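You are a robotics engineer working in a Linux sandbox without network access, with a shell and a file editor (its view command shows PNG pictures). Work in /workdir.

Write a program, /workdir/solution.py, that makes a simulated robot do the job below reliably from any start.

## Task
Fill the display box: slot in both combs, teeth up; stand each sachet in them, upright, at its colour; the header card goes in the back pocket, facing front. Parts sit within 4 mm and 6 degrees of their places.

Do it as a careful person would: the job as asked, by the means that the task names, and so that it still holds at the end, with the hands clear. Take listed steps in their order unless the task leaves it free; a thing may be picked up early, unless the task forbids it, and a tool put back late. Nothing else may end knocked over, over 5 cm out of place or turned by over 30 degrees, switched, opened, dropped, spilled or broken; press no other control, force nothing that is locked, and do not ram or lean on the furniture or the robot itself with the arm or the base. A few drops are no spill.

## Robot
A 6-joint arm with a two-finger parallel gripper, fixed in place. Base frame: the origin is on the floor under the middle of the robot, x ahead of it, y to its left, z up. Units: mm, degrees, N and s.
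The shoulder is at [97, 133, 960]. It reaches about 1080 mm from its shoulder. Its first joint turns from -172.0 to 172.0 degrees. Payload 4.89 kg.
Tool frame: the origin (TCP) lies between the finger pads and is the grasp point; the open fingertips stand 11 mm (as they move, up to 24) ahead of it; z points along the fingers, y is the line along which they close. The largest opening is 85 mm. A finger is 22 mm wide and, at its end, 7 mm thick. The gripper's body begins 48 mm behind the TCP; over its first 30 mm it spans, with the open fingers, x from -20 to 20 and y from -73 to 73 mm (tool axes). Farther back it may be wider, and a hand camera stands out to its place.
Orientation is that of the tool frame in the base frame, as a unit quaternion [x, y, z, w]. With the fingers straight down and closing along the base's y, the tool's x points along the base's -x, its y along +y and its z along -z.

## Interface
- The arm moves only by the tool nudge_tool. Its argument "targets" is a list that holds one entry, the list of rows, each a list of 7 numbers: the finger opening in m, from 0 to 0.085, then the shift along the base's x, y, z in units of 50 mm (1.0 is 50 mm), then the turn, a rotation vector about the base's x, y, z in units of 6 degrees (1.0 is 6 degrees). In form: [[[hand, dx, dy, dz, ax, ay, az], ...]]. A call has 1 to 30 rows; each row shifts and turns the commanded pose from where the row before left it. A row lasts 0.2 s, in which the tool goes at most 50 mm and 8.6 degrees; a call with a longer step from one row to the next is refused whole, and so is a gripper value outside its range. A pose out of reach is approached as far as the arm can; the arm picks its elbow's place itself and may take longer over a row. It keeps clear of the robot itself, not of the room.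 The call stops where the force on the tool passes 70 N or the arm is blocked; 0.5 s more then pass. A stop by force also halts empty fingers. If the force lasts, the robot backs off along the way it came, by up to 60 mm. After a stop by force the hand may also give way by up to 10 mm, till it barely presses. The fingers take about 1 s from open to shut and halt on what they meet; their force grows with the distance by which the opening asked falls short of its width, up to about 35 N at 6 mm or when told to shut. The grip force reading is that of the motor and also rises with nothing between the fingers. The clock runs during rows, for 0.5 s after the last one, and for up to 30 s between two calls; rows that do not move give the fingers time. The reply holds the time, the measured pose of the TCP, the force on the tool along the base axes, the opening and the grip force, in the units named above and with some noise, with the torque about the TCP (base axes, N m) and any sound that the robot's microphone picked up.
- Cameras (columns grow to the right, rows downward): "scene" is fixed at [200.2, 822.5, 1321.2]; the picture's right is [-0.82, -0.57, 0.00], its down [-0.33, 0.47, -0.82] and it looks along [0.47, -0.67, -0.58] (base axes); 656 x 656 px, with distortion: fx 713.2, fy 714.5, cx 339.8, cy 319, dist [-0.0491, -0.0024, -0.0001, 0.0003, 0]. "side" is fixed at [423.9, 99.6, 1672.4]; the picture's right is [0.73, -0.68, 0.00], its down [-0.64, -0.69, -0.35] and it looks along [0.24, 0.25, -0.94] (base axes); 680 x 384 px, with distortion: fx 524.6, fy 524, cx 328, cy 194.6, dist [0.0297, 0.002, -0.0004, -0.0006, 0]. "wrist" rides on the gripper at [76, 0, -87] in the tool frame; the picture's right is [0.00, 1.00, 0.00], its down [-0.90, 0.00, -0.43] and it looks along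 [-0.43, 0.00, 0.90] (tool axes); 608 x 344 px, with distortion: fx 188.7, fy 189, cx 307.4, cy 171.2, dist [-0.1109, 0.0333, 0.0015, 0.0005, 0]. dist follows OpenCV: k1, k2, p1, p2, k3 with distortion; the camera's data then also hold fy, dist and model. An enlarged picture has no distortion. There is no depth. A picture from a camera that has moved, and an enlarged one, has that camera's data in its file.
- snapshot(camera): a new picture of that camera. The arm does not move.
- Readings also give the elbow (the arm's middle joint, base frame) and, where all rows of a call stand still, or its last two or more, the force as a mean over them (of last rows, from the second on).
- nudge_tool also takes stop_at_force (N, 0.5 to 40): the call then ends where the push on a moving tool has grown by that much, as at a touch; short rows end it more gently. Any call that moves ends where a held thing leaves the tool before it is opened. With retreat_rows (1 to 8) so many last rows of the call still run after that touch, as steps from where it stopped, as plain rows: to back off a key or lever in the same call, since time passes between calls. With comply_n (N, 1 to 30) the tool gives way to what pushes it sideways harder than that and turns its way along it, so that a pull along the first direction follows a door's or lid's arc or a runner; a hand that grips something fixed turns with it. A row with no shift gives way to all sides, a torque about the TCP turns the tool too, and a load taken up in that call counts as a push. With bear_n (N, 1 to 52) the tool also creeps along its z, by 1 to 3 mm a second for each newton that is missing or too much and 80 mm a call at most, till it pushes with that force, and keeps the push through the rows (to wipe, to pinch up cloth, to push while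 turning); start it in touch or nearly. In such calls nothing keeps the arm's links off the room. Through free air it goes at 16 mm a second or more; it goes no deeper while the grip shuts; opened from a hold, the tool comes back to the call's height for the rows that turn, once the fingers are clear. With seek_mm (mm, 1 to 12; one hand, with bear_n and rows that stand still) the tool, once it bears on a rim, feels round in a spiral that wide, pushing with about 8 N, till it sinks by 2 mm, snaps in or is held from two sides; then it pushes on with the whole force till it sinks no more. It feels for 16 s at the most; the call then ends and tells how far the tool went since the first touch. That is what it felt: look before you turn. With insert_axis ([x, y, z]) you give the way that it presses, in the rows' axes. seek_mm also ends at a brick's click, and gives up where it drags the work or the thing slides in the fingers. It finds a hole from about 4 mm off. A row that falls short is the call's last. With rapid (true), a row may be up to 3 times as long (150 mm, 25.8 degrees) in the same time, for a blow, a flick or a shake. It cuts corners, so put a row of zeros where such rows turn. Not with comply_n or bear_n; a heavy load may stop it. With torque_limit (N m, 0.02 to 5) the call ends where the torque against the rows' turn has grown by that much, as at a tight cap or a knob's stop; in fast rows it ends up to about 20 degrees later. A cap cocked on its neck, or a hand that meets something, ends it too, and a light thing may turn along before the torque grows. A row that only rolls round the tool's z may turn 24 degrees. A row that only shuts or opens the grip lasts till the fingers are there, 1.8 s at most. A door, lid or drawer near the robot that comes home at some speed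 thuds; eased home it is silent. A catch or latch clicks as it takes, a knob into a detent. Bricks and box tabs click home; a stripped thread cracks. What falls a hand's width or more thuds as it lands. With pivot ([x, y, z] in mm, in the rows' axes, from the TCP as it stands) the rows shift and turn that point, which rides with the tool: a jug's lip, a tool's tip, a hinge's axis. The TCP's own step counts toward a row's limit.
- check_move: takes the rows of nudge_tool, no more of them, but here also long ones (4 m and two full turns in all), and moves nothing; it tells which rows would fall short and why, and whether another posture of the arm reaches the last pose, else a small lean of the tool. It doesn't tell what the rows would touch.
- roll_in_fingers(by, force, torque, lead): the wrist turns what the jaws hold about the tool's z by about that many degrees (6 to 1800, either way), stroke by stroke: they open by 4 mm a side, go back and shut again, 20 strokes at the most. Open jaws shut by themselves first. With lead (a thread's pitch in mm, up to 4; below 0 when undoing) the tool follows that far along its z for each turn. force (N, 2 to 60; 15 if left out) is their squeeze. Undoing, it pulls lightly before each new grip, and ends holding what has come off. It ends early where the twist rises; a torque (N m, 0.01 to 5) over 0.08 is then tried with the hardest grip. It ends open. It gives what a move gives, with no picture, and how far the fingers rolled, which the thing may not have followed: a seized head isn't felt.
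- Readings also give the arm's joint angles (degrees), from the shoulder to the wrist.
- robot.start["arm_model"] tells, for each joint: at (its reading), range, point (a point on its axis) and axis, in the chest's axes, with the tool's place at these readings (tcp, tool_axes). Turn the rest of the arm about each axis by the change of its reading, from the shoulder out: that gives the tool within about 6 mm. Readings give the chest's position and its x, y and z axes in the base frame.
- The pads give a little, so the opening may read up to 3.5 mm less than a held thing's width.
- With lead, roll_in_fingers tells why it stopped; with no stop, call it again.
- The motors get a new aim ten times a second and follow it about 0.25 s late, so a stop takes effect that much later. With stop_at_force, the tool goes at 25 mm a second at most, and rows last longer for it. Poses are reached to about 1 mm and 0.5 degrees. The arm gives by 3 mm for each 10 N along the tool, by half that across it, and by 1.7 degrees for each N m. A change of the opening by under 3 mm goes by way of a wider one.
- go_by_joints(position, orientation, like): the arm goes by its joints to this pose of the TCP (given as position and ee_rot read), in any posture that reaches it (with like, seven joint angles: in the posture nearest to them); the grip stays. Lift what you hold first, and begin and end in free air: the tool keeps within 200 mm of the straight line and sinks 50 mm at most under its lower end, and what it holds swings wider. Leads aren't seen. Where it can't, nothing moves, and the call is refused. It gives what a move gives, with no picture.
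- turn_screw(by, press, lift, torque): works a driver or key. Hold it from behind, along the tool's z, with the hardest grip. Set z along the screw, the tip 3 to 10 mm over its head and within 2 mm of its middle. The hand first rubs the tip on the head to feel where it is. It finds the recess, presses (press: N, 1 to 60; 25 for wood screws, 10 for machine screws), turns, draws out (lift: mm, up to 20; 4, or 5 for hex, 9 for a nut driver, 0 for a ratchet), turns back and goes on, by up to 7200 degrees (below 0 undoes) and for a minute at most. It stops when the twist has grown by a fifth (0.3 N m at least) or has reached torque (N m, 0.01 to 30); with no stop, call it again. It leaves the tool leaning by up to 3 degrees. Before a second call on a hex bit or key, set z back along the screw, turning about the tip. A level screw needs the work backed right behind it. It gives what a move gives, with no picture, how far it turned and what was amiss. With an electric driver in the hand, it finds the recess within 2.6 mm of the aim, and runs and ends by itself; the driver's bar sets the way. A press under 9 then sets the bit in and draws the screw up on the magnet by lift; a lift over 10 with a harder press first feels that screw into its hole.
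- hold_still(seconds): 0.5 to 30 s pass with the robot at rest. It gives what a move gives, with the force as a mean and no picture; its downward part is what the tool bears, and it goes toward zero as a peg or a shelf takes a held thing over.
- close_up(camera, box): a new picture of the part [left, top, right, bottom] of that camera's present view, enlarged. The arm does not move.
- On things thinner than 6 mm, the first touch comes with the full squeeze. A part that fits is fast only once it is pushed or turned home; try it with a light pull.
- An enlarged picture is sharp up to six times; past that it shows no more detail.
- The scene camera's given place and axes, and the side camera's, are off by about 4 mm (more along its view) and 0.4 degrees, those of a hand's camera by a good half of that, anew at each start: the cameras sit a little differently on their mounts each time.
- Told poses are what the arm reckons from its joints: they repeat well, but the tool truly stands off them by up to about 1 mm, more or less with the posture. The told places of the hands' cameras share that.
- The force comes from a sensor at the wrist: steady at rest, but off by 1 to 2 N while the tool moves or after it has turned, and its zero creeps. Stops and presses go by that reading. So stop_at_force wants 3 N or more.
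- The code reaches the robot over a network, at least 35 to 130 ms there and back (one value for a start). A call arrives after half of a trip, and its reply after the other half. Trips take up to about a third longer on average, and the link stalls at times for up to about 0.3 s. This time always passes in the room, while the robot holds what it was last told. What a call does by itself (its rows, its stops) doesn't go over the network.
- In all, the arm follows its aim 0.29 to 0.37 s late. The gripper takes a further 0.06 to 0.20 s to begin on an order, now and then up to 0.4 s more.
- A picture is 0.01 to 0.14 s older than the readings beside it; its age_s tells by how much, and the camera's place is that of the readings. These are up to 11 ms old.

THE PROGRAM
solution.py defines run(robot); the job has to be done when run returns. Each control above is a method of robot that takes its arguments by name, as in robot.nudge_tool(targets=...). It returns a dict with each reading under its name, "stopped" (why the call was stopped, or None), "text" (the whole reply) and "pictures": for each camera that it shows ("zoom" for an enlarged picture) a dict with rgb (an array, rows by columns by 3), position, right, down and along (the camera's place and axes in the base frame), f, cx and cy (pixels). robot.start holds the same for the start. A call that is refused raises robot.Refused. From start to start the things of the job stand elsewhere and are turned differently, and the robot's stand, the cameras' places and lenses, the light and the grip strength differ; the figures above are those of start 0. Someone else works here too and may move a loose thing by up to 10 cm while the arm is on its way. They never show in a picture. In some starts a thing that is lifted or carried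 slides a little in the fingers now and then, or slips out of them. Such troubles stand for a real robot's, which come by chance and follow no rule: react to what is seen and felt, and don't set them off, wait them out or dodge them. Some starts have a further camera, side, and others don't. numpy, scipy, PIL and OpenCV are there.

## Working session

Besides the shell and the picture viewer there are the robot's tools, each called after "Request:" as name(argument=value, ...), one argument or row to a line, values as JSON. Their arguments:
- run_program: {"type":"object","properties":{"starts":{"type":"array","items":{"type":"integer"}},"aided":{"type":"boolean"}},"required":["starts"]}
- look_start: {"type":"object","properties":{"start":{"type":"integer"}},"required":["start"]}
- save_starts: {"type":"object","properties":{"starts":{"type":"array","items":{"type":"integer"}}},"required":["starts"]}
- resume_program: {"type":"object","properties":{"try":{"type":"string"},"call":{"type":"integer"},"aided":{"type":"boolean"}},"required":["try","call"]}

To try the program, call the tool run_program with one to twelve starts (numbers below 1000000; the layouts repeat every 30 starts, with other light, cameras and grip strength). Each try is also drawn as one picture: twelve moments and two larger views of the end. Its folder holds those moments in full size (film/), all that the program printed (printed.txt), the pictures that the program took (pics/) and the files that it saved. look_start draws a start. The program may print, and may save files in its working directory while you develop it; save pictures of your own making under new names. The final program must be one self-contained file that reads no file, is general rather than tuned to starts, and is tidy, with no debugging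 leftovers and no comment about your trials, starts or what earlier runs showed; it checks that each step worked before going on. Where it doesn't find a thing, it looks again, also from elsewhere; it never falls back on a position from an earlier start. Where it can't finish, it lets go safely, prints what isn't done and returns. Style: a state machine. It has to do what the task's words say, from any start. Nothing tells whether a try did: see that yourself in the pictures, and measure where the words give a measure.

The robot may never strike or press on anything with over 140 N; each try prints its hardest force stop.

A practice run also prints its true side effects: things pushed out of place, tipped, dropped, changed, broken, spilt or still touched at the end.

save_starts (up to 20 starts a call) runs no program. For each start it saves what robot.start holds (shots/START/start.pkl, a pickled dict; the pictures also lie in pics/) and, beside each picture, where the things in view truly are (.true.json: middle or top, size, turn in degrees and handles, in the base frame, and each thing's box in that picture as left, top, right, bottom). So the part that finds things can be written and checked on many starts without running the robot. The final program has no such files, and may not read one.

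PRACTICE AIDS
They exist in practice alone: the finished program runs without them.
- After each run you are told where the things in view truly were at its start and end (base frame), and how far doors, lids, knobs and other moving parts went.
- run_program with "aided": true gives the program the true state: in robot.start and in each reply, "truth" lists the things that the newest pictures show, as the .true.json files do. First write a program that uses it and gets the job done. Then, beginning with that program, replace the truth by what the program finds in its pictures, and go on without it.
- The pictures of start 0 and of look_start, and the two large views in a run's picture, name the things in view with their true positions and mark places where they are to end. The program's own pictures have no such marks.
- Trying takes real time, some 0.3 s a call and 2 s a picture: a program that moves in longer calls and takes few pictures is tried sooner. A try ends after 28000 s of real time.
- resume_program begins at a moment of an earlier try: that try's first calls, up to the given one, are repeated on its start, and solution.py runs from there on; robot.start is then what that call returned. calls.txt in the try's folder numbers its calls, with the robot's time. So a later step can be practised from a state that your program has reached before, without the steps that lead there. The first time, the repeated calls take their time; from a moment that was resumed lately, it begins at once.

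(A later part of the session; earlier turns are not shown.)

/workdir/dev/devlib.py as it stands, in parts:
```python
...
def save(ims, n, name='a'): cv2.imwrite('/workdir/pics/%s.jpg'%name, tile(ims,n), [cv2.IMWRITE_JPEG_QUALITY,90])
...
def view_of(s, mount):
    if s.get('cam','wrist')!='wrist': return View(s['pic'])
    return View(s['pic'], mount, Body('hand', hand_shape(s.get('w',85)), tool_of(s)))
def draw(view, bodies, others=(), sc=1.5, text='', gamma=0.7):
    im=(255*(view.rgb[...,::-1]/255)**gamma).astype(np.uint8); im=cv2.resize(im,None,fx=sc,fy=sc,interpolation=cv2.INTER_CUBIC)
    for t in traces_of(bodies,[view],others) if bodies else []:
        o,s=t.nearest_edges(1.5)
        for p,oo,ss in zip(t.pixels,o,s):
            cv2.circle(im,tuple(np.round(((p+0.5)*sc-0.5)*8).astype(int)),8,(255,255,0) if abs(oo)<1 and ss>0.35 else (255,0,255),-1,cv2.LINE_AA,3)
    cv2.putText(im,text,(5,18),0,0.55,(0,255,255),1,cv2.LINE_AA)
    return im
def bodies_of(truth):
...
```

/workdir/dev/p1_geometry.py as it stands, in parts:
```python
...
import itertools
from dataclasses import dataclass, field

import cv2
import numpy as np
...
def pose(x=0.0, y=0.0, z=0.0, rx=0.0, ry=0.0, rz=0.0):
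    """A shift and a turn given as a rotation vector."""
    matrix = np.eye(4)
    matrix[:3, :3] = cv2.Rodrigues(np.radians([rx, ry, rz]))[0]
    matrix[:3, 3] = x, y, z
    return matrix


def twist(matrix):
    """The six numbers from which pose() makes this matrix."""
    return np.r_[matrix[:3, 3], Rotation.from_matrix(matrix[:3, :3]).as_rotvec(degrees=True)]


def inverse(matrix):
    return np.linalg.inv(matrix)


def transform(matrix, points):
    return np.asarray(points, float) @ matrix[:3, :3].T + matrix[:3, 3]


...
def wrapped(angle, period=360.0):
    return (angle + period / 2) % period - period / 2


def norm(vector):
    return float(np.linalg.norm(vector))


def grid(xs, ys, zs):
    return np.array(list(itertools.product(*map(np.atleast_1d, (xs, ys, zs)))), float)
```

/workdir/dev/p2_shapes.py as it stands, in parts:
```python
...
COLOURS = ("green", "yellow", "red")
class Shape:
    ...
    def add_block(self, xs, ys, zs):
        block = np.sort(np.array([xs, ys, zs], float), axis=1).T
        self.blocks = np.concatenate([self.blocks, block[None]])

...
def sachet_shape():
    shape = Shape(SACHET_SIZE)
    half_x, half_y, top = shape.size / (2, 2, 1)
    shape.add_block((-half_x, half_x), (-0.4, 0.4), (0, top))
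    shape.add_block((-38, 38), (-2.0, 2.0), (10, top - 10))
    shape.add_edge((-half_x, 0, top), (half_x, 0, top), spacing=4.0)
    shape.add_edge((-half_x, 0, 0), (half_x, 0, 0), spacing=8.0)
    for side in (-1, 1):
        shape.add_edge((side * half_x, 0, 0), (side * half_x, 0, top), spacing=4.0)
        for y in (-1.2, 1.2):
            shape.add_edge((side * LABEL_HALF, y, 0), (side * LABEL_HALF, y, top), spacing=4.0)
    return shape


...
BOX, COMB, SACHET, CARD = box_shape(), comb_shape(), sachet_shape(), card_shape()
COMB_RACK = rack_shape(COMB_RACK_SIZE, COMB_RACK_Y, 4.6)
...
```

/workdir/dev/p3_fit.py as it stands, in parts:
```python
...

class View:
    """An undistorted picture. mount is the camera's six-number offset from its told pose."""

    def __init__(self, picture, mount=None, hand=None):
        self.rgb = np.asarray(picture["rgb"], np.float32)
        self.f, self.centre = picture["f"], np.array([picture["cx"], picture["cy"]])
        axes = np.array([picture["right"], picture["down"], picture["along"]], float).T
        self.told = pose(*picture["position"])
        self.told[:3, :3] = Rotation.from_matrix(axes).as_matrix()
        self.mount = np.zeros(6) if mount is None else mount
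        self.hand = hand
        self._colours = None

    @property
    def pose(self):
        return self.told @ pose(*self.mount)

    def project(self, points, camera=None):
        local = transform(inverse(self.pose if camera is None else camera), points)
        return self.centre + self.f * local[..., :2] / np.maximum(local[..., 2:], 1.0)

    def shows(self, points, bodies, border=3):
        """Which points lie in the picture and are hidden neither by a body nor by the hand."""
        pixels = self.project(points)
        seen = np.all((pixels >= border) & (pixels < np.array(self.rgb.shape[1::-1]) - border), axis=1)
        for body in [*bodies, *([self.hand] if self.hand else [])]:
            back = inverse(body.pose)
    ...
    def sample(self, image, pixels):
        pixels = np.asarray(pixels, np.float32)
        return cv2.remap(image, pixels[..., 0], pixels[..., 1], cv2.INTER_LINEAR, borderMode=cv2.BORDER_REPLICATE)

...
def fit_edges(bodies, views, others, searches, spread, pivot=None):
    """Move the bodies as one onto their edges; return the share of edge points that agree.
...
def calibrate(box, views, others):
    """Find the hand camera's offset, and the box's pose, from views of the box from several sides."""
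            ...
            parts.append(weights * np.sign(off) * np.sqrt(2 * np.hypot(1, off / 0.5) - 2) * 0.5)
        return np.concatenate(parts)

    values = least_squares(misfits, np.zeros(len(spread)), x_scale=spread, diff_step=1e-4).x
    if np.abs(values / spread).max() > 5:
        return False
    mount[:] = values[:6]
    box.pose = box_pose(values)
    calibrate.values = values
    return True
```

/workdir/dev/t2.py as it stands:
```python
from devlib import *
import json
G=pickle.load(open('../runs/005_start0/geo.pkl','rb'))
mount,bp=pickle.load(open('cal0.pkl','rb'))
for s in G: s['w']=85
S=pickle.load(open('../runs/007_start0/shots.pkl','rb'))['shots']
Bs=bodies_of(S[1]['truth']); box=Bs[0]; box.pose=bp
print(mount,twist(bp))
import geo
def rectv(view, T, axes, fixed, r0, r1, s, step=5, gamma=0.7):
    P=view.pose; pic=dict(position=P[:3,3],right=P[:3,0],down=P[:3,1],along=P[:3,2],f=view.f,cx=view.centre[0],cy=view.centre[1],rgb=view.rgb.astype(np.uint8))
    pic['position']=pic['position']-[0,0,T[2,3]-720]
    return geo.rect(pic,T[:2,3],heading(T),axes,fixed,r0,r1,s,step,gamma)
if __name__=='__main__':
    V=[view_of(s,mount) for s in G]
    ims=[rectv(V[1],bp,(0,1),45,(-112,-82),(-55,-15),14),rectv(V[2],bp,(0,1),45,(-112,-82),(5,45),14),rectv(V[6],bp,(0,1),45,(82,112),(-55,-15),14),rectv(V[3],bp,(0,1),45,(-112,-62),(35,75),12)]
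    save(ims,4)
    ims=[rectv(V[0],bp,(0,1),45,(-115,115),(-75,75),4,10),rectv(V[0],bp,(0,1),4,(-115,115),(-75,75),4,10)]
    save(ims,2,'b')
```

View /workdir/pics/a.jpg

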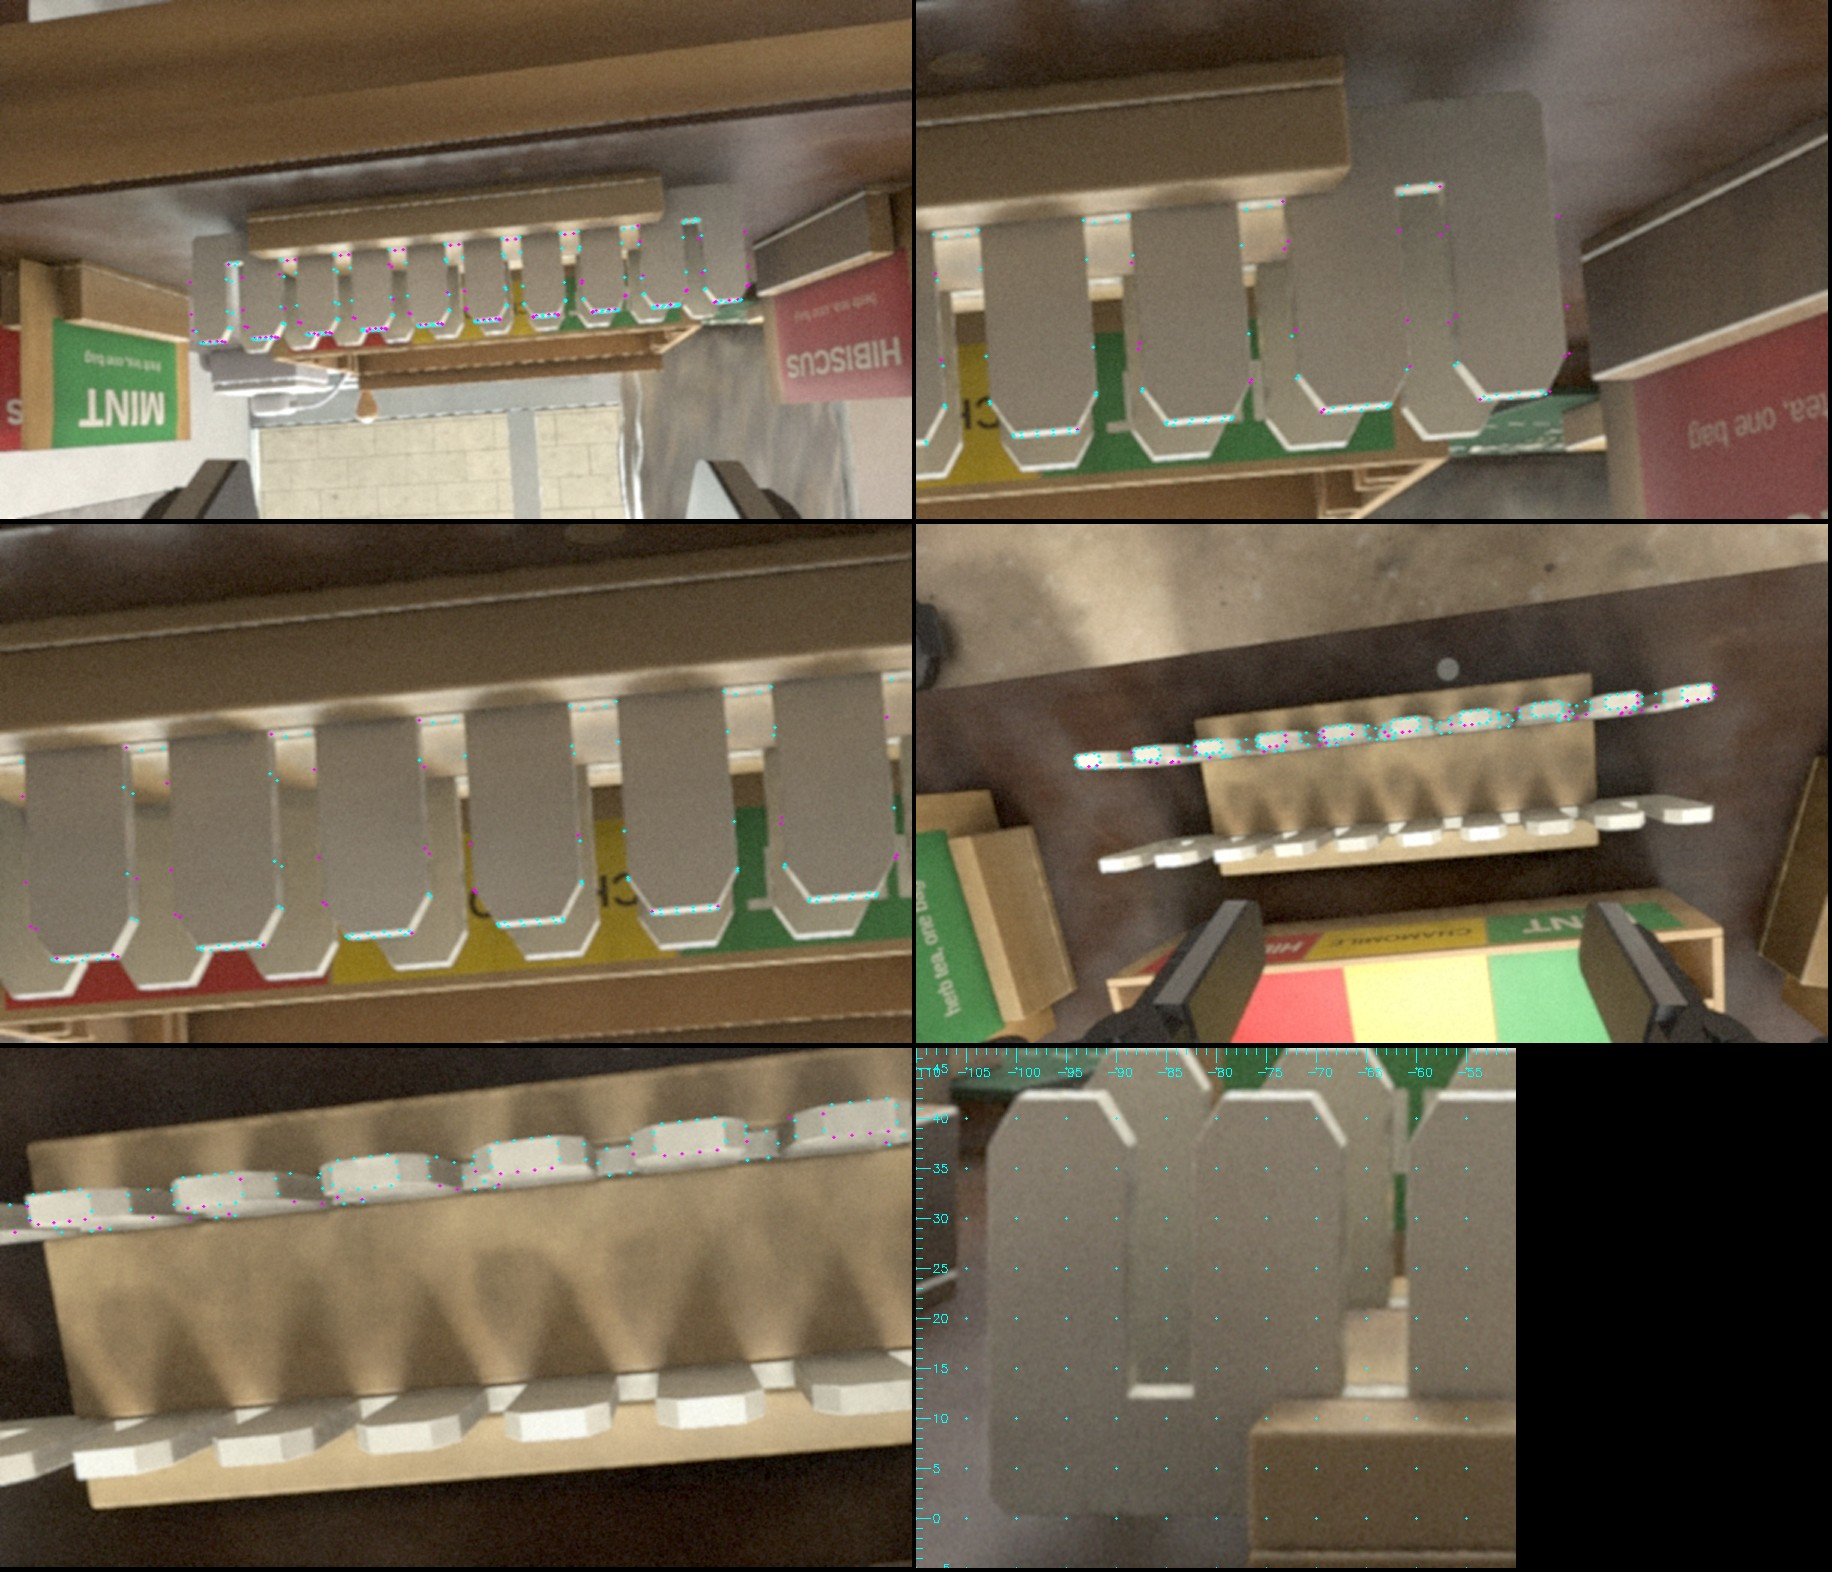

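```bash
cd /workdir/dev; cat > t4.py <<'EOF'
from t2 import *
V=[view_of(s,mount) for s in G]; W=[view_of(s,mount) for s in S]
sac=[b for b in Bs if b.name.endswith('sachet')]
racks=[b for b in Bs if b.name=='sachet rack']
r=racks[1]; grp=[r]+[b for b in sac if norm(b.pose[:2,3]-r.pose[:2,3])<70]; oth=[b for b in Bs if b not in grp]
print(fit_edges(grp,[W[2],W[3],W[16],V[18]],oth,[(3,3,0,0,0,1.5)],(2,2,1,.1,.1,1)),twist(r.pose))
for b in grp[1:]:
    T0=b.pose.copy(); a=fit_edges([b],[W[2],W[3],W[16],V[18],V[15]],[o for o in Bs if o is not b],[],(1,1,1,1,.1,.5)); print(a,twist(inverse(r.pose)@b.pose))
ims=[draw(v,grp,oth) for v in (W[2],W[3],W[16],V[18],V[15],W[17])]
save(ims,2)
EOF
python3 t4.py
```

```text
[ 1.21  1.86 -1.24  0.22  0.17 -0.08] [722.09 359.33 718.79   0.     0.   -44.09]
0.7891617273497037 [825.46 142.75 718.28   0.05   0.09  45.92]
0.6192052980132451 [-0.52 46.79  4.81  0.07  0.02 -0.07]
0.831275720164609 [ -0.65 -45.77   4.93   0.24   0.02  -0.29]
0.7777777777777778 [ -0.52 -14.77   5.07   0.18   0.01   0.51]
0.752411575562701 [-0.96 15.85  4.91  0.43  0.03 -0.11]
```

View /workdir/pics/a.jpg

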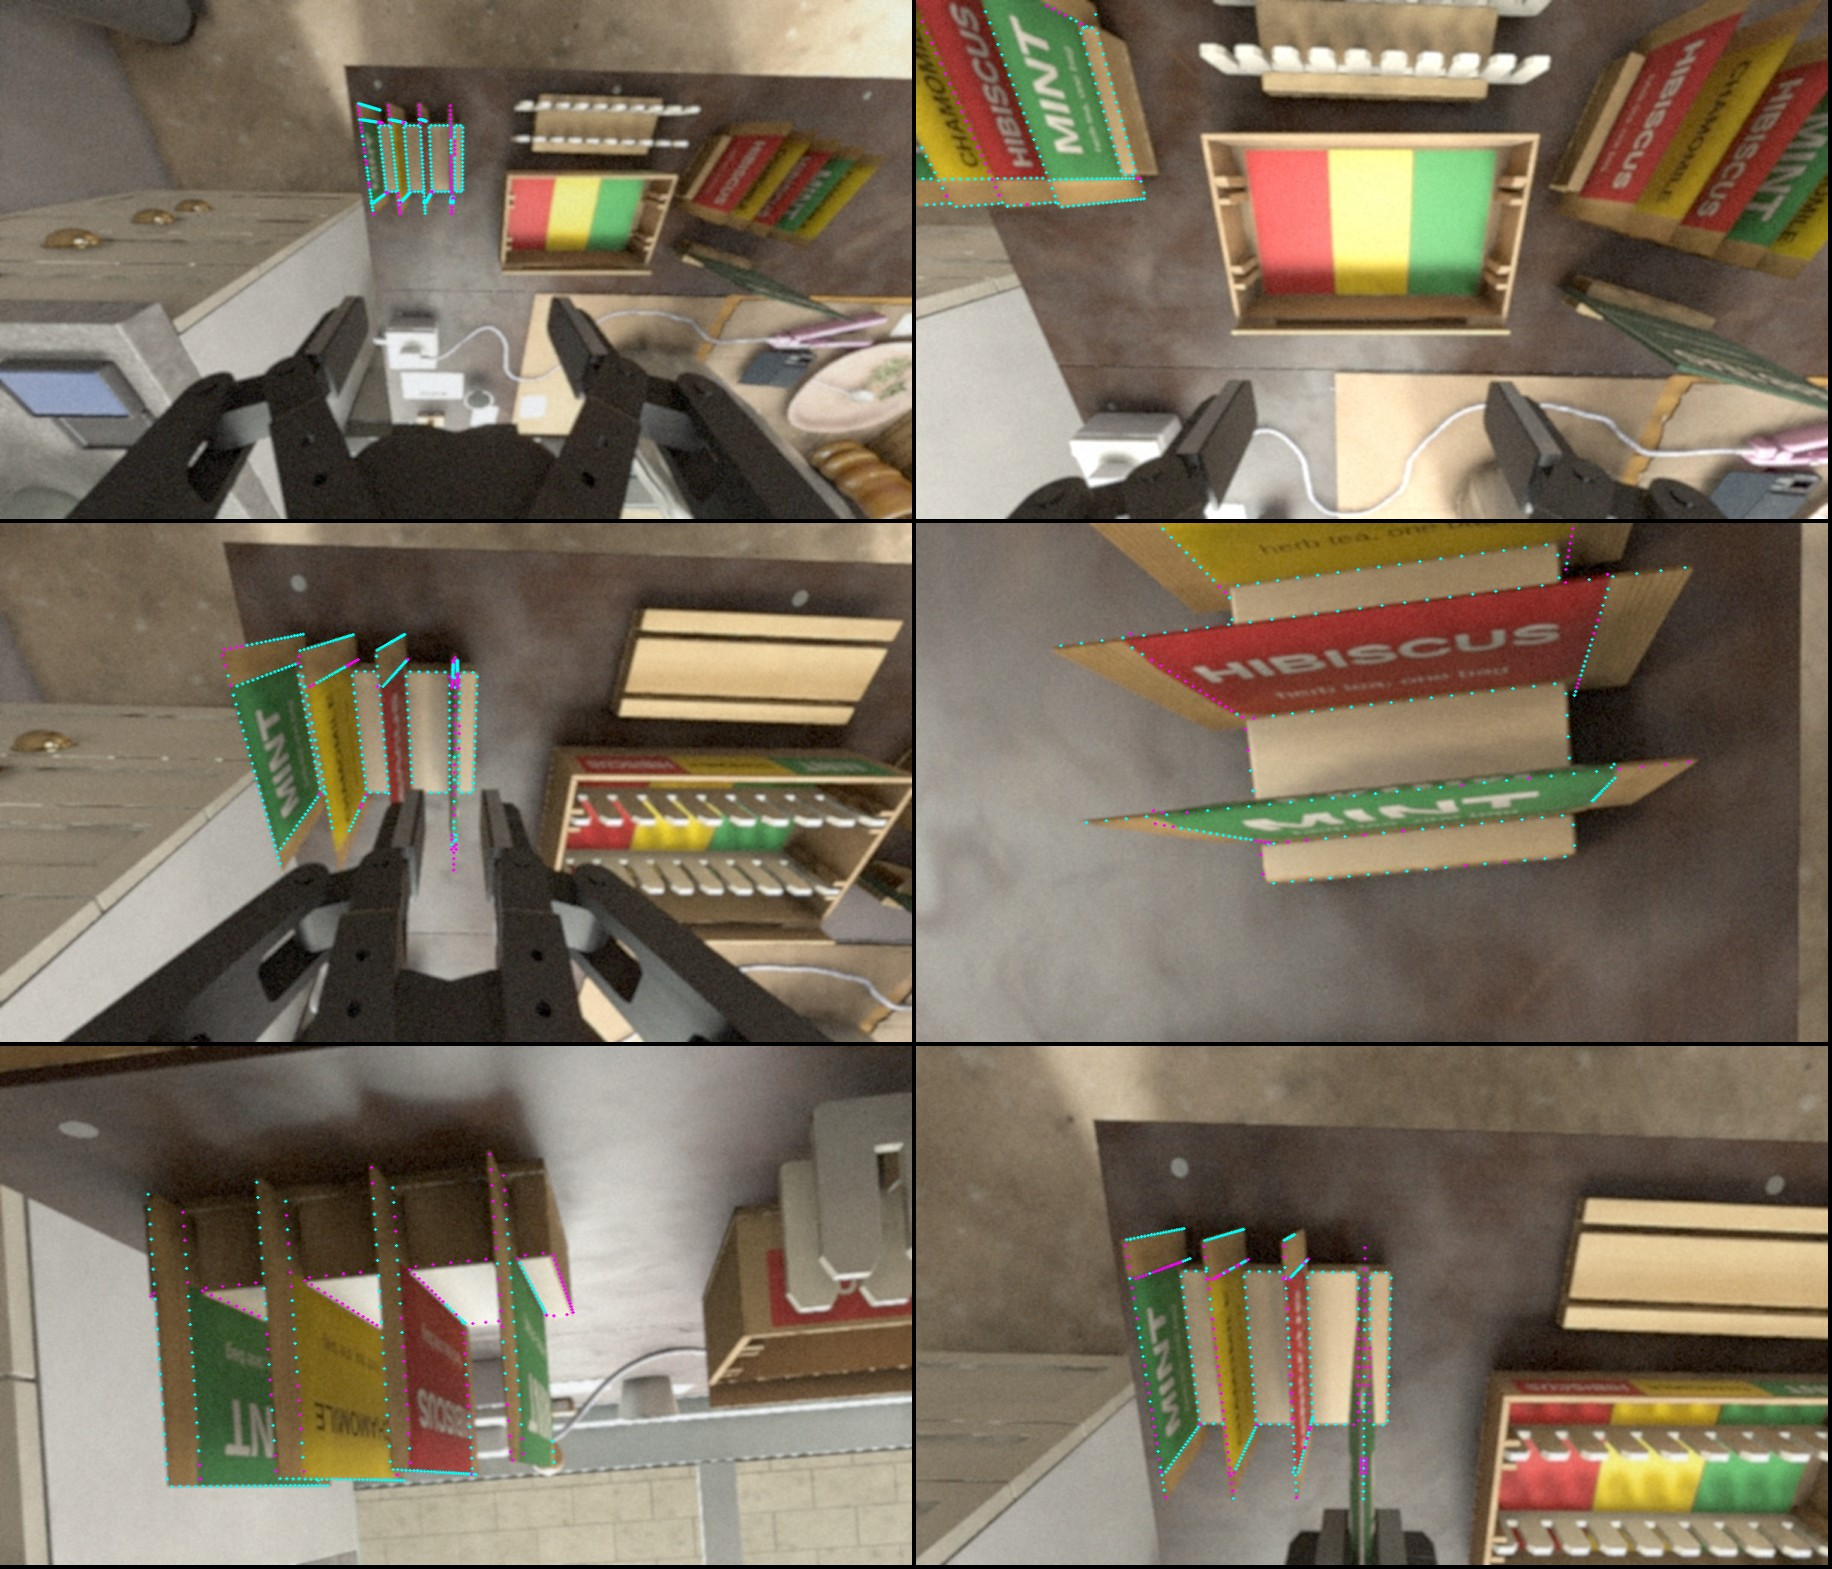

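```bash
cd /workdir/dev; python3 -c "import matplotlib; print(matplotlib.__version__)"; cat > t5.py <<'EOF'
from devlib import *
ims=[]
for run in ['007_start0','008_start1','008_start2','008_start3','008_start4','008_start12','008_start16']:
    S=pickle.load(open(f'../runs/{run}/shots.pkl','rb'))['shots']
    ims.append(S[1]['pic']['rgb'][...,::-1])
for s in (5,13): ims.append(pickle.load(open(f'../shots/{s}/start.pkl','rb'))['pictures']['wrist']['rgb'][...,::-1])
save(ims,3)
ims=[]
for s in range(0,40):
    ims.append(cv2.resize(pickle.load(open(f'../shots/{s}/start.pkl','rb'))['pictures']['scene']['rgb'][...,::-1],(240,240),interpolation=cv2.INTER_AREA))
save(ims,8,'b')
EOF
python3 t5.py
```

```text
Traceback (most recent call last):
  File "<string>", line 1, in <module>
    import matplotlib; print(matplotlib.__version__)
    ^^^^^^^^^^^^^^^^^
ModuleNotFoundError: No module named 'matplotlib'
```

View /workdir/pics/a.jpg

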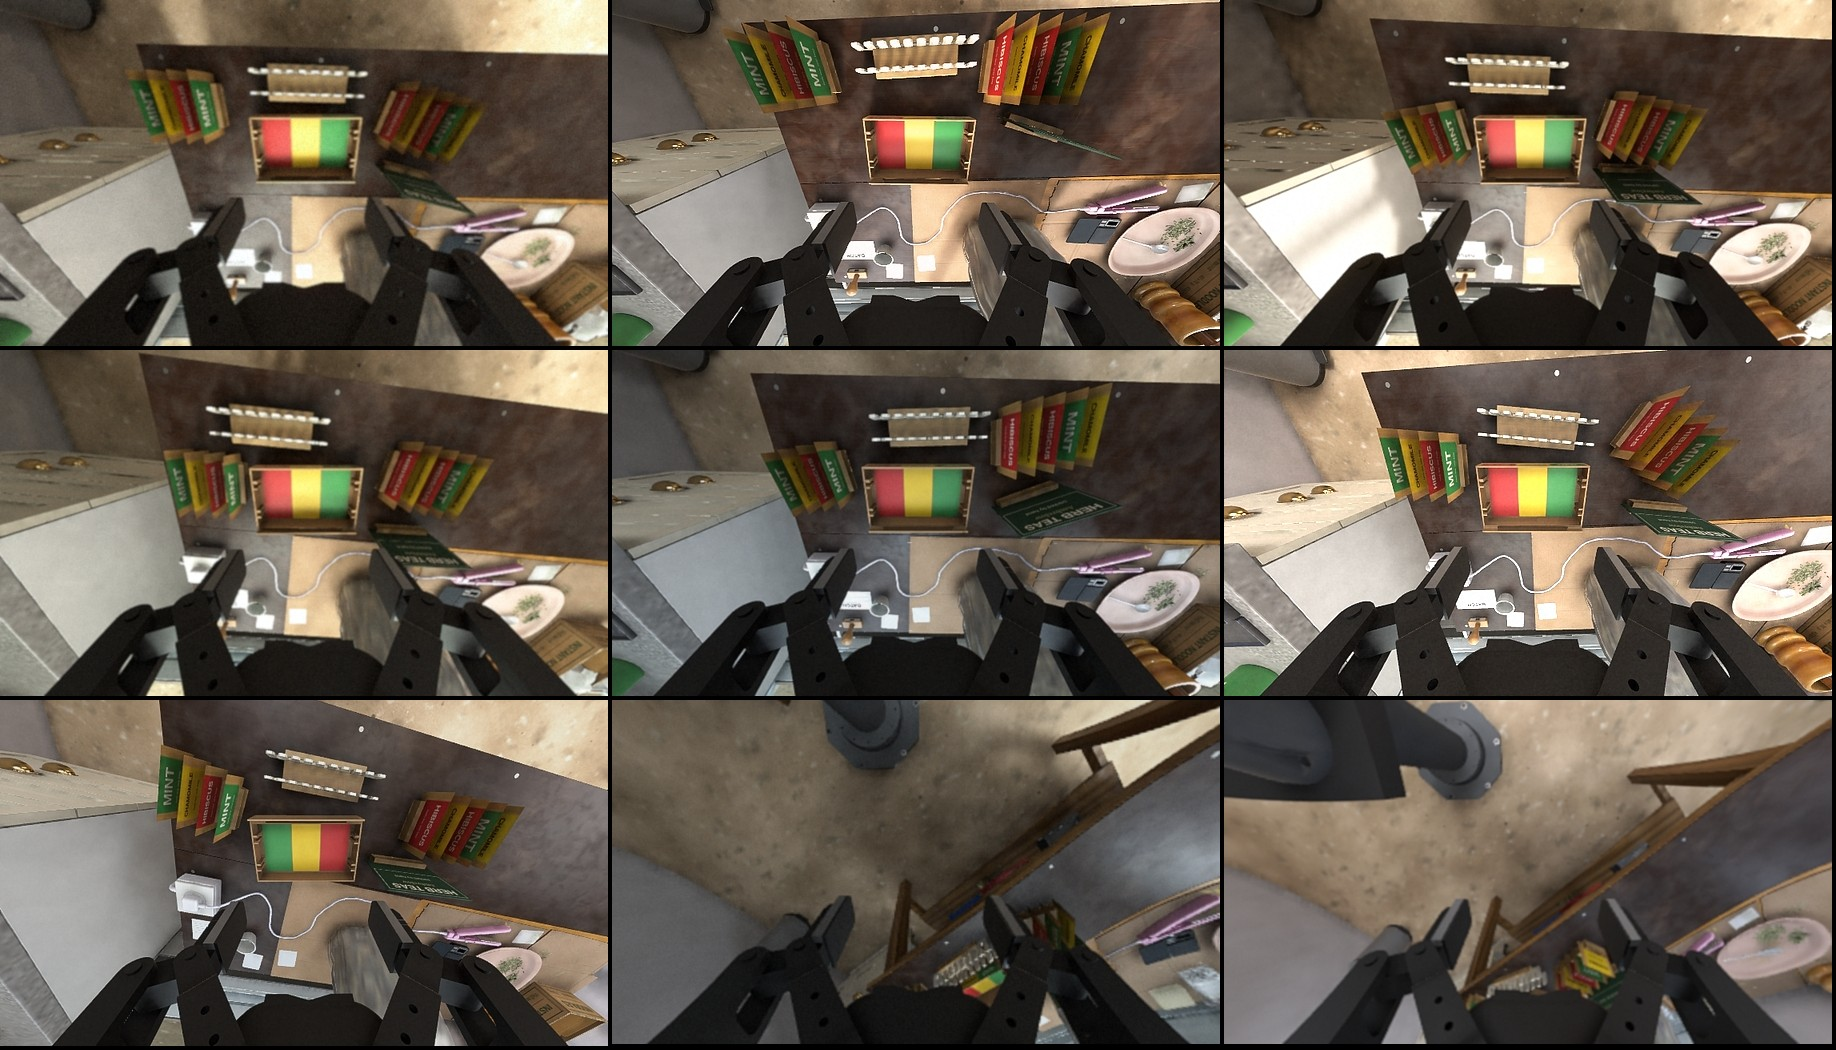

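View /workdir/pics/b.jpg

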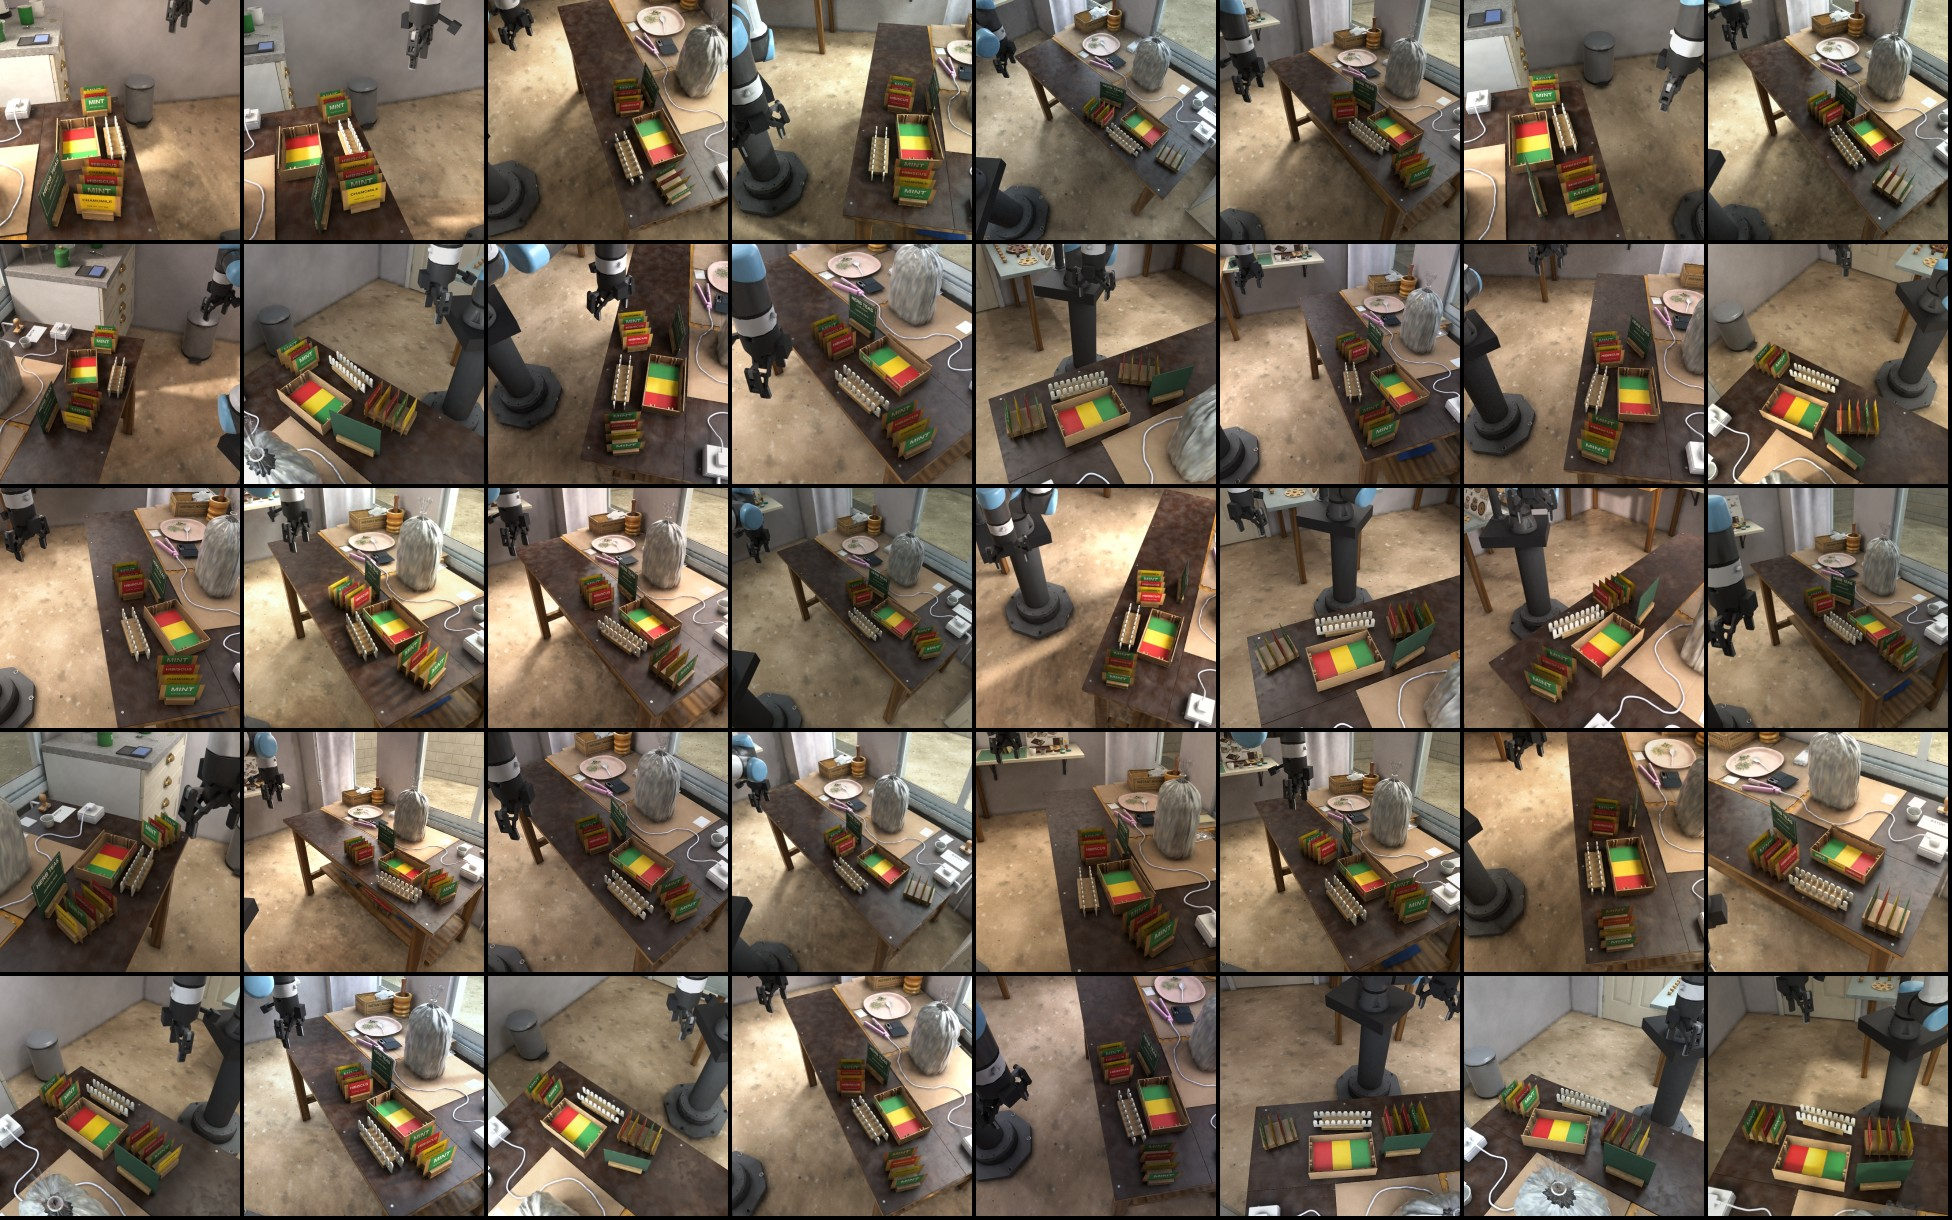

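```bash
cd /workdir/dev; python3 - <<'EOF'
s=open('p2_shapes.py').read()
s=s.replace("shape.add_block((-half_x, half_x), (-0.4, 0.4), (0, top))","shape.add_block((1 - half_x, half_x - 1), (-0.2, 0.2), (1, top - 1))")
open('p2_shapes.py','w').write(s)
EOF
cat > t6.py <<'EOF'
from devlib import *
import collections
st=collections.defaultdict(list)
def add(name,v,body,pts,Bs):
    P=transform(body.pose,pts); P=P[v.shows(P,Bs)]
    if len(P): st[name].append(v.sample(cv2.GaussianBlur(v.rgb,(0,0),0.8),v.project(P)[None])[0])
for run in ['007_start0','008_start1','008_start2','008_start3','008_start4','008_start12','008_start16']:
    S=pickle.load(open(f'../runs/{run}/shots.pkl','rb'))['shots']
    mount=np.zeros(6); V=[view_of(s,mount) for s in S[:6]]
    Bs=bodies_of(S[1]['truth']); box=Bs[0]
    calibrate(box,[V[1]]+V[3:6],Bs[1:])
    for v in V:
        for c,x in zip(COLOURS,(-63,0,63)): add('floor '+c,v,box,grid(x+np.arange(-25,26,10),np.arange(-50,45,10),4.3),Bs)
        add('rim',v,box,grid(np.arange(-100,100,10),65.5,57.2),Bs)
        add('table',v,box,grid(np.arange(-400,250,10),(-200,-82),0.2),Bs)
        for b in Bs:
            loc=transform(inverse(b.pose),v.pose[:3,3]); obl=abs(loc[1])/norm(loc)
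            if b.shape is SACHET and obl>0.25:
                add('label '+b.colour,v,b,grid(np.arange(-36,37,6),(-2.2,2.2),(73,45,35)),Bs)
                add('kraft',v,b,grid((-50,50),(-1,1),np.arange(30,75,5)),Bs)
            if b.shape is CARD and obl>0.2: add('card',v,b,grid(np.arange(-60,61,10),(-1.7,1.7),np.arange(30,60,10)),Bs)
            if b.shape is COMB: add('tooth',v,b,grid((np.arange(10)-4.5)*21.4,0,42.2),Bs)
            if b.shape is COMB_RACK: add('rack',v,b,grid(np.arange(-60,61,10),0,16.2),Bs)
for k,a in st.items():
    a=np.concatenate(a); hsv=cv2.cvtColor(a[None]/255,cv2.COLOR_RGB2HSV)[0]; h=wrapped(hsv[:,0]-60)+60
    q=lambda x:np.percentile(x,[1,10,50,90,99])
    print('%-13s'%k,len(a),'h',q(h).round(0),'s',q(hsv[:,1]),'v',q(hsv[:,2]))
EOF
python3 t6.py
```

```text
floor green   2508 h [110. 117. 123. 133. 137.] s [0.36 0.41 0.47 0.52 0.57] v [0.26 0.41 0.62 0.79 0.86]
floor yellow  2520 h [43. 45. 50. 60. 60.] s [0.33 0.47 0.68 0.78 0.89] v [0.49 0.7  0.96 1.   1.  ]
floor red     2510 h [-3. -1.  1.  3.  8.] s [0.54 0.59 0.66 0.73 0.82] v [0.36 0.55 0.81 1.   1.  ]
rim           840 h [29. 31. 33. 42. 49.] s [0.18 0.24 0.33 0.37 0.4 ] v [0.41 0.53 0.71 0.88 0.95]
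table         3161 h [-42.  15.  23.  33.  45.] s [0.02 0.15 0.34 0.53 0.71] v [0.08 0.13 0.23 0.51 0.89]
tooth         743 h [14. 38. 48. 70. 91.] s [0.   0.01 0.04 0.1  0.16] v [0.66 0.75 0.91 1.   1.  ]
label green   1937 h [ 25.  86. 113. 125. 129.] s [0.31 0.41 0.51 0.59 0.79] v [0.11 0.18 0.31 0.47 0.57]
kraft         2955 h [23. 29. 33. 36. 42.] s [0.52 0.57 0.63 0.73 0.83] v [0.15 0.23 0.37 0.58 0.79]
label yellow  1578 h [18. 33. 44. 48. 61.] s [0.7  0.81 0.86 0.91 0.94] v [0.18 0.24 0.4  0.62 0.8 ]
label red     2008 h [-1.  1.  4. 10. 31.] s [0.62 0.71 0.79 0.84 0.9 ] v [0.16 0.25 0.39 0.54 0.86]
card          811 h [ 60.  73.  92. 113. 123.] s [0.22 0.25 0.33 0.46 0.57] v [0.05 0.08 0.13 0.22 0.29]
rack          504 h [30. 31. 34. 37. 41.] s [0.11 0.3  0.42 0.5  0.54] v [0.35 0.4  0.55 0.69 0.91]
```

```bash
cd /workdir/dev; cat > p4_find.py <<'EOF'
# ---------------------------------------------------------------- finding by colour
# A pattern lists (colour, weight, points): where a thing shows that colour, and, with a
# weight below zero, where round it the colour has to end.

def ramp(values, zero, one):
    return np.clip((values - zero) / (one - zero), 0, 1)


def colour_maps(rgb):
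    """How well each pixel fits each of the colours that the things have."""
    hue, saturation, value = cv2.split(cv2.cvtColor(cv2.GaussianBlur(rgb, (0, 0), 0.8) / 255, cv2.COLOR_RGB2HSV))
    hue = wrapped(hue - 60) + 60
    maps = {
        "green": ramp(hue, 60, 85) * ramp(hue, 190, 170) * ramp(saturation, 0.12, 0.25),
        "yellow": ramp(hue, 35, 42) * ramp(hue, 80, 66) * ramp(saturation * hue / 60, 0.3, 0.5),
        "red": ramp(hue, -30, -15) * ramp(hue, 20, 10) * ramp(saturation, 0.42, 0.58),
        "white": ramp(saturation, 0.28, 0.15) * ramp(value, 0.4, 0.7),
    }
    maps["print"] = np.maximum.reduce([maps[colour] for colour in COLOURS])
    return maps


def box_pattern(stripes):
    ys = MIDDLE_Y + np.linspace(-1, 1, 5) * (STRIPE_HALF_Y - 7)
    xs = np.linspace(-1, 1, 3) * (STRIPE / 2 - 6)
    pattern = [(colour, 1 / 3, grid(k * STRIPE + xs, ys, FLOOR)) for k, colour in enumerate(stripes, -1)]
    ring = np.r_[grid(np.array([-1, 1]) * (1.5 * STRIPE + 7), ys, FLOOR),
                 grid(np.linspace(-80, 80, 6), MIDDLE_Y + np.array([-1, 1]) * (STRIPE_HALF_Y + 8), FLOOR)]
    return pattern + [("print", -0.7, ring)]


def comb_pattern():
    teeth, top = (np.arange(SLOTS + 1) - SLOTS / 2) * PITCH, COMB_SIZE[2]
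    beyond = grid(np.array([-1, 1]) * (teeth[-1] + PITCH), 0, top)
    return [("white", 1.0, grid(teeth, 0, top)), ("white", -0.8, grid(teeth, (-11, 11), top)),
            ("white", -0.2, grid(teeth[1:] - PITCH / 2, 0, top)), ("white", -0.2, beyond)]


def sheet_pattern(colour, half_length, top):
    """An upright sheet whose colour reaches its upper edge."""
    xs = np.linspace(-1, 1, 7) * (half_length - 5)
    beyond = grid(np.array([-1, 1]) * (half_length + 6), 0, (top - 7, top - 36))
    return [(colour, 0.65, grid(xs, 0, top - 7)), (colour, 0.35, grid(xs, 0, top - 36)),
            (colour, -0.6, grid(xs, 0, top + 9)), (colour, -0.4, beyond)]


def pattern_of(body):
    if body.shape is BOX:
        return box_pattern(body.colour)
    if body.shape is COMB:
        return comb_pattern()
    if body.shape is CARD:
        return sheet_pattern("green", CARD_SIZE[0] / 2, CARD_SIZE[2])
    return sheet_pattern(body.colour, LABEL_HALF, SACHET_SIZE[2])


def colour_at(views, colour, points):
    """The mean over the views of a colour at an array of points; zero where no view shows one."""
    total, count = np.zeros((2, *points.shape[:-1]), np.float32)
    for view in views:
        pixels = view.project(points)
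        valid = view.sample(view.uncovered, pixels)
        total += valid * view.sample(view.colours[colour], pixels)
        count += valid
    return total / np.maximum(count, 1.0)


def candidates(pattern, views, centre, radius, yaws, cell=2.0, count=1):
    """The best (score, pose) of a pattern that stands level with the centre, within radius of it."""
    half = int(radius / cell)
    margin = int(max(np.linalg.norm(points[:, :2], axis=1).max() for _, _, points in pattern) / cell) + 2
    steps = np.arange(-half - margin, half + margin + 1) * cell
    plane = (grid(steps, steps, 0) + centre).reshape(len(steps), len(steps), 3)
    layers = {(colour, z): None for colour, _, points in pattern for z in points[:, 2]}
    layers = {(colour, z): colour_at(views, colour, plane + z * Z) for colour, z in layers}
    size = 2 * half + 1
    best, best_yaw = np.full((2, size, size), -1.0, np.float32)
    for yaw in yaws:
        score = np.zeros((size, size), np.float32)
        for colour, weight, points in pattern:
            cells = np.round(transform(pose(rz=yaw), points)[:, :2] / cell).astype(int) + margin
            score += weight / len(points) * sum(layers[colour, z][i:i + size, j:j + size]
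                                                for (i, j), z in zip(cells, points[:, 2]))
        best_yaw[score > best] = yaw
        best = np.maximum(best, score)
    peaks = np.argwhere((best == cv2.dilate(best, np.ones((9, 9)))) & (best > 0.1))
    peaks = sorted(peaks, key=lambda peak: -best[tuple(peak)])[:count]
    return [(float(best[i, j]), pose(*plane[i + margin, j + margin], 0, 0, best_yaw[i, j])) for i, j in peaks]


EOF
python3 - <<'EOF'
s=open('p1_geometry.py').read()
s=s.replace("from dataclasses import dataclass, field\n","from dataclasses import dataclass\nfrom functools import cached_property\n")
s=s.replace("""    return np.array(list(itertools.product(*map(np.atleast_1d, (xs, ys, zs)))), float)""","""    return np.stack(np.meshgrid(xs, ys, zs, indexing="ij"), axis=-1).reshape(-1, 3).astype(float)""")
open('p1_geometry.py','w').write(s)
s=open('p3_fit.py').read()
s=s.replace("""        self.f, self.centre = picture["f"], np.array([picture["cx"], picture["cy"]])
""","""        self.f, self.centre = picture["f"], np.array([picture["cx"], picture["cy"]])
        if "dist" in picture:
            self.rgb = cv2.undistort(self.rgb, lens_matrix(picture), np.array(picture["dist"], float), None,
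                                     lens_matrix(dict(picture, fy=self.f)))
""")
s=s.replace("""class View:""","""def lens_matrix(picture):
    return np.array([[picture["f"], 0, picture["cx"]], [0, picture["fy"], picture["cy"]], [0, 0, 1]], float)


class View:""")
s=s.replace("""        self._colours = None
""","")
s=s.replace("""    @property
    def colours(self):
        if self._colours is None:
            self._colours = colour_maps(self.rgb)
        return self._colours
""","""    @cached_property
    def colours(self):
        return colour_maps(self.rgb)

    @cached_property
    def uncovered(self):
        \"\"\"One where the picture shows the room, zero on the hand and on the border.\"\"\"
        height, width = self.rgb.shape[:2]
        pixels = grid(np.linspace(0, width - 1, 80), np.linspace(0, height - 1, 60), 0)
        rays = np.c_[(pixels[:, :2] - self.centre) / self.f, np.ones(len(pixels))]
        seen = self.shows(transform(self.pose, 300 * rays), []).reshape(80, 60).T
        return cv2.resize(seen.astype(np.float32), (width, height), interpolation=cv2.INTER_NEAREST)
""")
s=s.replace("    calibrate.values = values\n","")
open('p3_fit.py','w').write(s)
EOF
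cat > t7.py <<'EOF'
from devlib import *
import json
for s in range(40):
    d=pickle.load(open(f'../shots/{s}/start.pkl','rb'))
    T=[t for f in glob.glob(f'../shots/{s}/pics/*.true.json') for t in json.load(open(f))['things'] if t['name']=='display box'][0]
    V=[View(d['pictures']['scene'])]; t=time.time()
    R=[]
    for z in (660,720,780):
        r=[(c[0],z,twist(c[1]),st) for st in [COLOURS[k:]+COLOURS[:k] for k in range(3)] for c in candidates(box_pattern(st),V,(500,0,z),700,range(0,360,10),8.0,2)]
        R+=r
    R.sort(key=lambda r:-r[0]); r=R[0]
    far=[x[0] for x in R if norm(x[2][:2]-T['centre'][:2])>150]
    print(s,'%.1fs'%(time.time()-t),'%.2f'%r[0],r[1],r[2][:2]-T['centre'][:2],wrapped(r[2][5]-T['yaw']).round(),r[3], np.round(far[:1],2))
EOF
python3 t7.py
```

```text
0 0.6s 0.61 720 [-6.  0.] 4.0 ('green', 'yellow', 'red') [0.44]
1 0.6s 0.60 660 [-205.  -42.] 177.0 ('red', 'green', 'yellow') [0.6]
2 0.4s 0.72 720 [-2. -1.] 3.0 ('green', 'yellow', 'red') [0.39]
3 0.4s 0.74 720 [-14.  10.] -1.0 ('green', 'yellow', 'red') [0.42]
4 0.5s 0.73 720 [ 4. -2.] 4.0 ('green', 'yellow', 'red') [0.35]
5 0.5s 0.68 720 [ 6. -1.] -5.0 ('green', 'yellow', 'red') [0.4]
6 0.5s 0.80 720 [-11.  -9.] 5.0 ('green', 'yellow', 'red') [0.46]
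7 0.5s 0.77 720 [-1. -5.] -3.0 ('green', 'yellow', 'red') [0.35]
8 0.5s 0.66 720 [ 14. -17.] -4.0 ('green', 'yellow', 'red') [0.5]
9 0.4s 0.76 720 [  1. -15.] -4.0 ('green', 'yellow', 'red') [0.45]
10 0.6s 0.76 720 [ 6. -3.] -4.0 ('green', 'yellow', 'red') [0.39]
11 0.4s 0.72 720 [-1.  7.] 3.0 ('green', 'yellow', 'red') [0.4]
12 0.5s 0.80 720 [  2. -11.] -2.0 ('green', 'yellow', 'red') [0.3]
13 0.5s 0.75 720 [-11.  -3.] -2.0 ('green', 'yellow', 'red') [0.42]
14 0.5s 0.79 720 [3. 9.] 3.0 ('green', 'yellow', 'red') [0.43]
15 0.5s 0.86 720 [ 1. -8.] -2.0 ('green', 'yellow', 'red') [0.42]
16 0.5s 0.75 660 [-17.  68.] 2.0 ('green', 'yellow', 'red') [0.37]
17 0.4s 0.63 720 [-9. 18.] -5.0 ('green', 'yellow', 'red') [0.34]
18 0.5s 0.64 720 [-3.  0.] -5.0 ('green', 'yellow', 'red') [0.29]
19 0.5s 0.84 720 [-8.  8.] -0.0 ('green', 'yellow', 'red') [0.38]
20 0.5s 0.85 780 [ 22. -26.] -4.0 ('green', 'yellow', 'red') [0.39]
21 0.5s 0.77 720 [-5. -4.] -3.0 ('green', 'yellow', 'red') [0.32]
22 0.5s 0.74 720 [-1. -8.] -5.0 ('green', 'yellow', 'red') [0.38]
23 0.6s 0.63 720 [ 0. 14.] -2.0 ('green', 'yellow', 'red') [0.34]
24 0.5s 0.67 720 [6. 4.] 5.0 ('green', 'yellow', 'red') [0.35]
25 0.5s 0.64 720 [-4. 10.] -6.0 ('green', 'yellow', 'red') [0.36]
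26 0.5s 0.78 720 [ 0. 14.] -3.0 ('green', 'yellow', 'red') [0.38]
27 0.5s 0.72 720 [-7.  8.] 3.0 ('green', 'yellow', 'red') [0.42]
28 0.6s 0.60 660 [-40.  82.] 3.0 ('green', 'yellow', 'red') [0.36]
29 0.5s 0.63 720 [ -8. -13.] -4.0 ('green', 'yellow', 'red') [0.39]
30 0.4s 0.76 720 [2. 8.] 4.0 ('green', 'yellow', 'red') [0.37]
31 0.4s 0.74 720 [-5. 21.] -3.0 ('green', 'yellow', 'red') [0.41]
32 0.4s 0.79 660 [ -2. -41.] 3.0 ('green', 'yellow', 'red') [0.42]
33 0.4s 0.58 720 [-14.  10.] -1.0 ('green', 'yellow', 'red') [0.35]
34 0.5s 0.92 720 [ 4. -2.] 4.0 ('green', 'yellow', 'red') [0.43]
35 0.5s 0.72 720 [-10.  -1.] -5.0 ('green', 'yellow', 'red') [0.36]
36 0.4s 0.76 720 [-3.  7.] -5.0 ('green', 'yellow', 'red') [0.46]
37 0.4s 0.86 720 [-1. -5.] -3.0 ('green', 'yellow', 'red') [0.35]
38 0.5s 0.76 720 [ 6. -9.] -4.0 ('green', 'yellow', 'red') [0.43]
39 0.5s 0.76 720 [-7. -7.] -4.0 ('green', 'yellow', 'red') [0.38]
```

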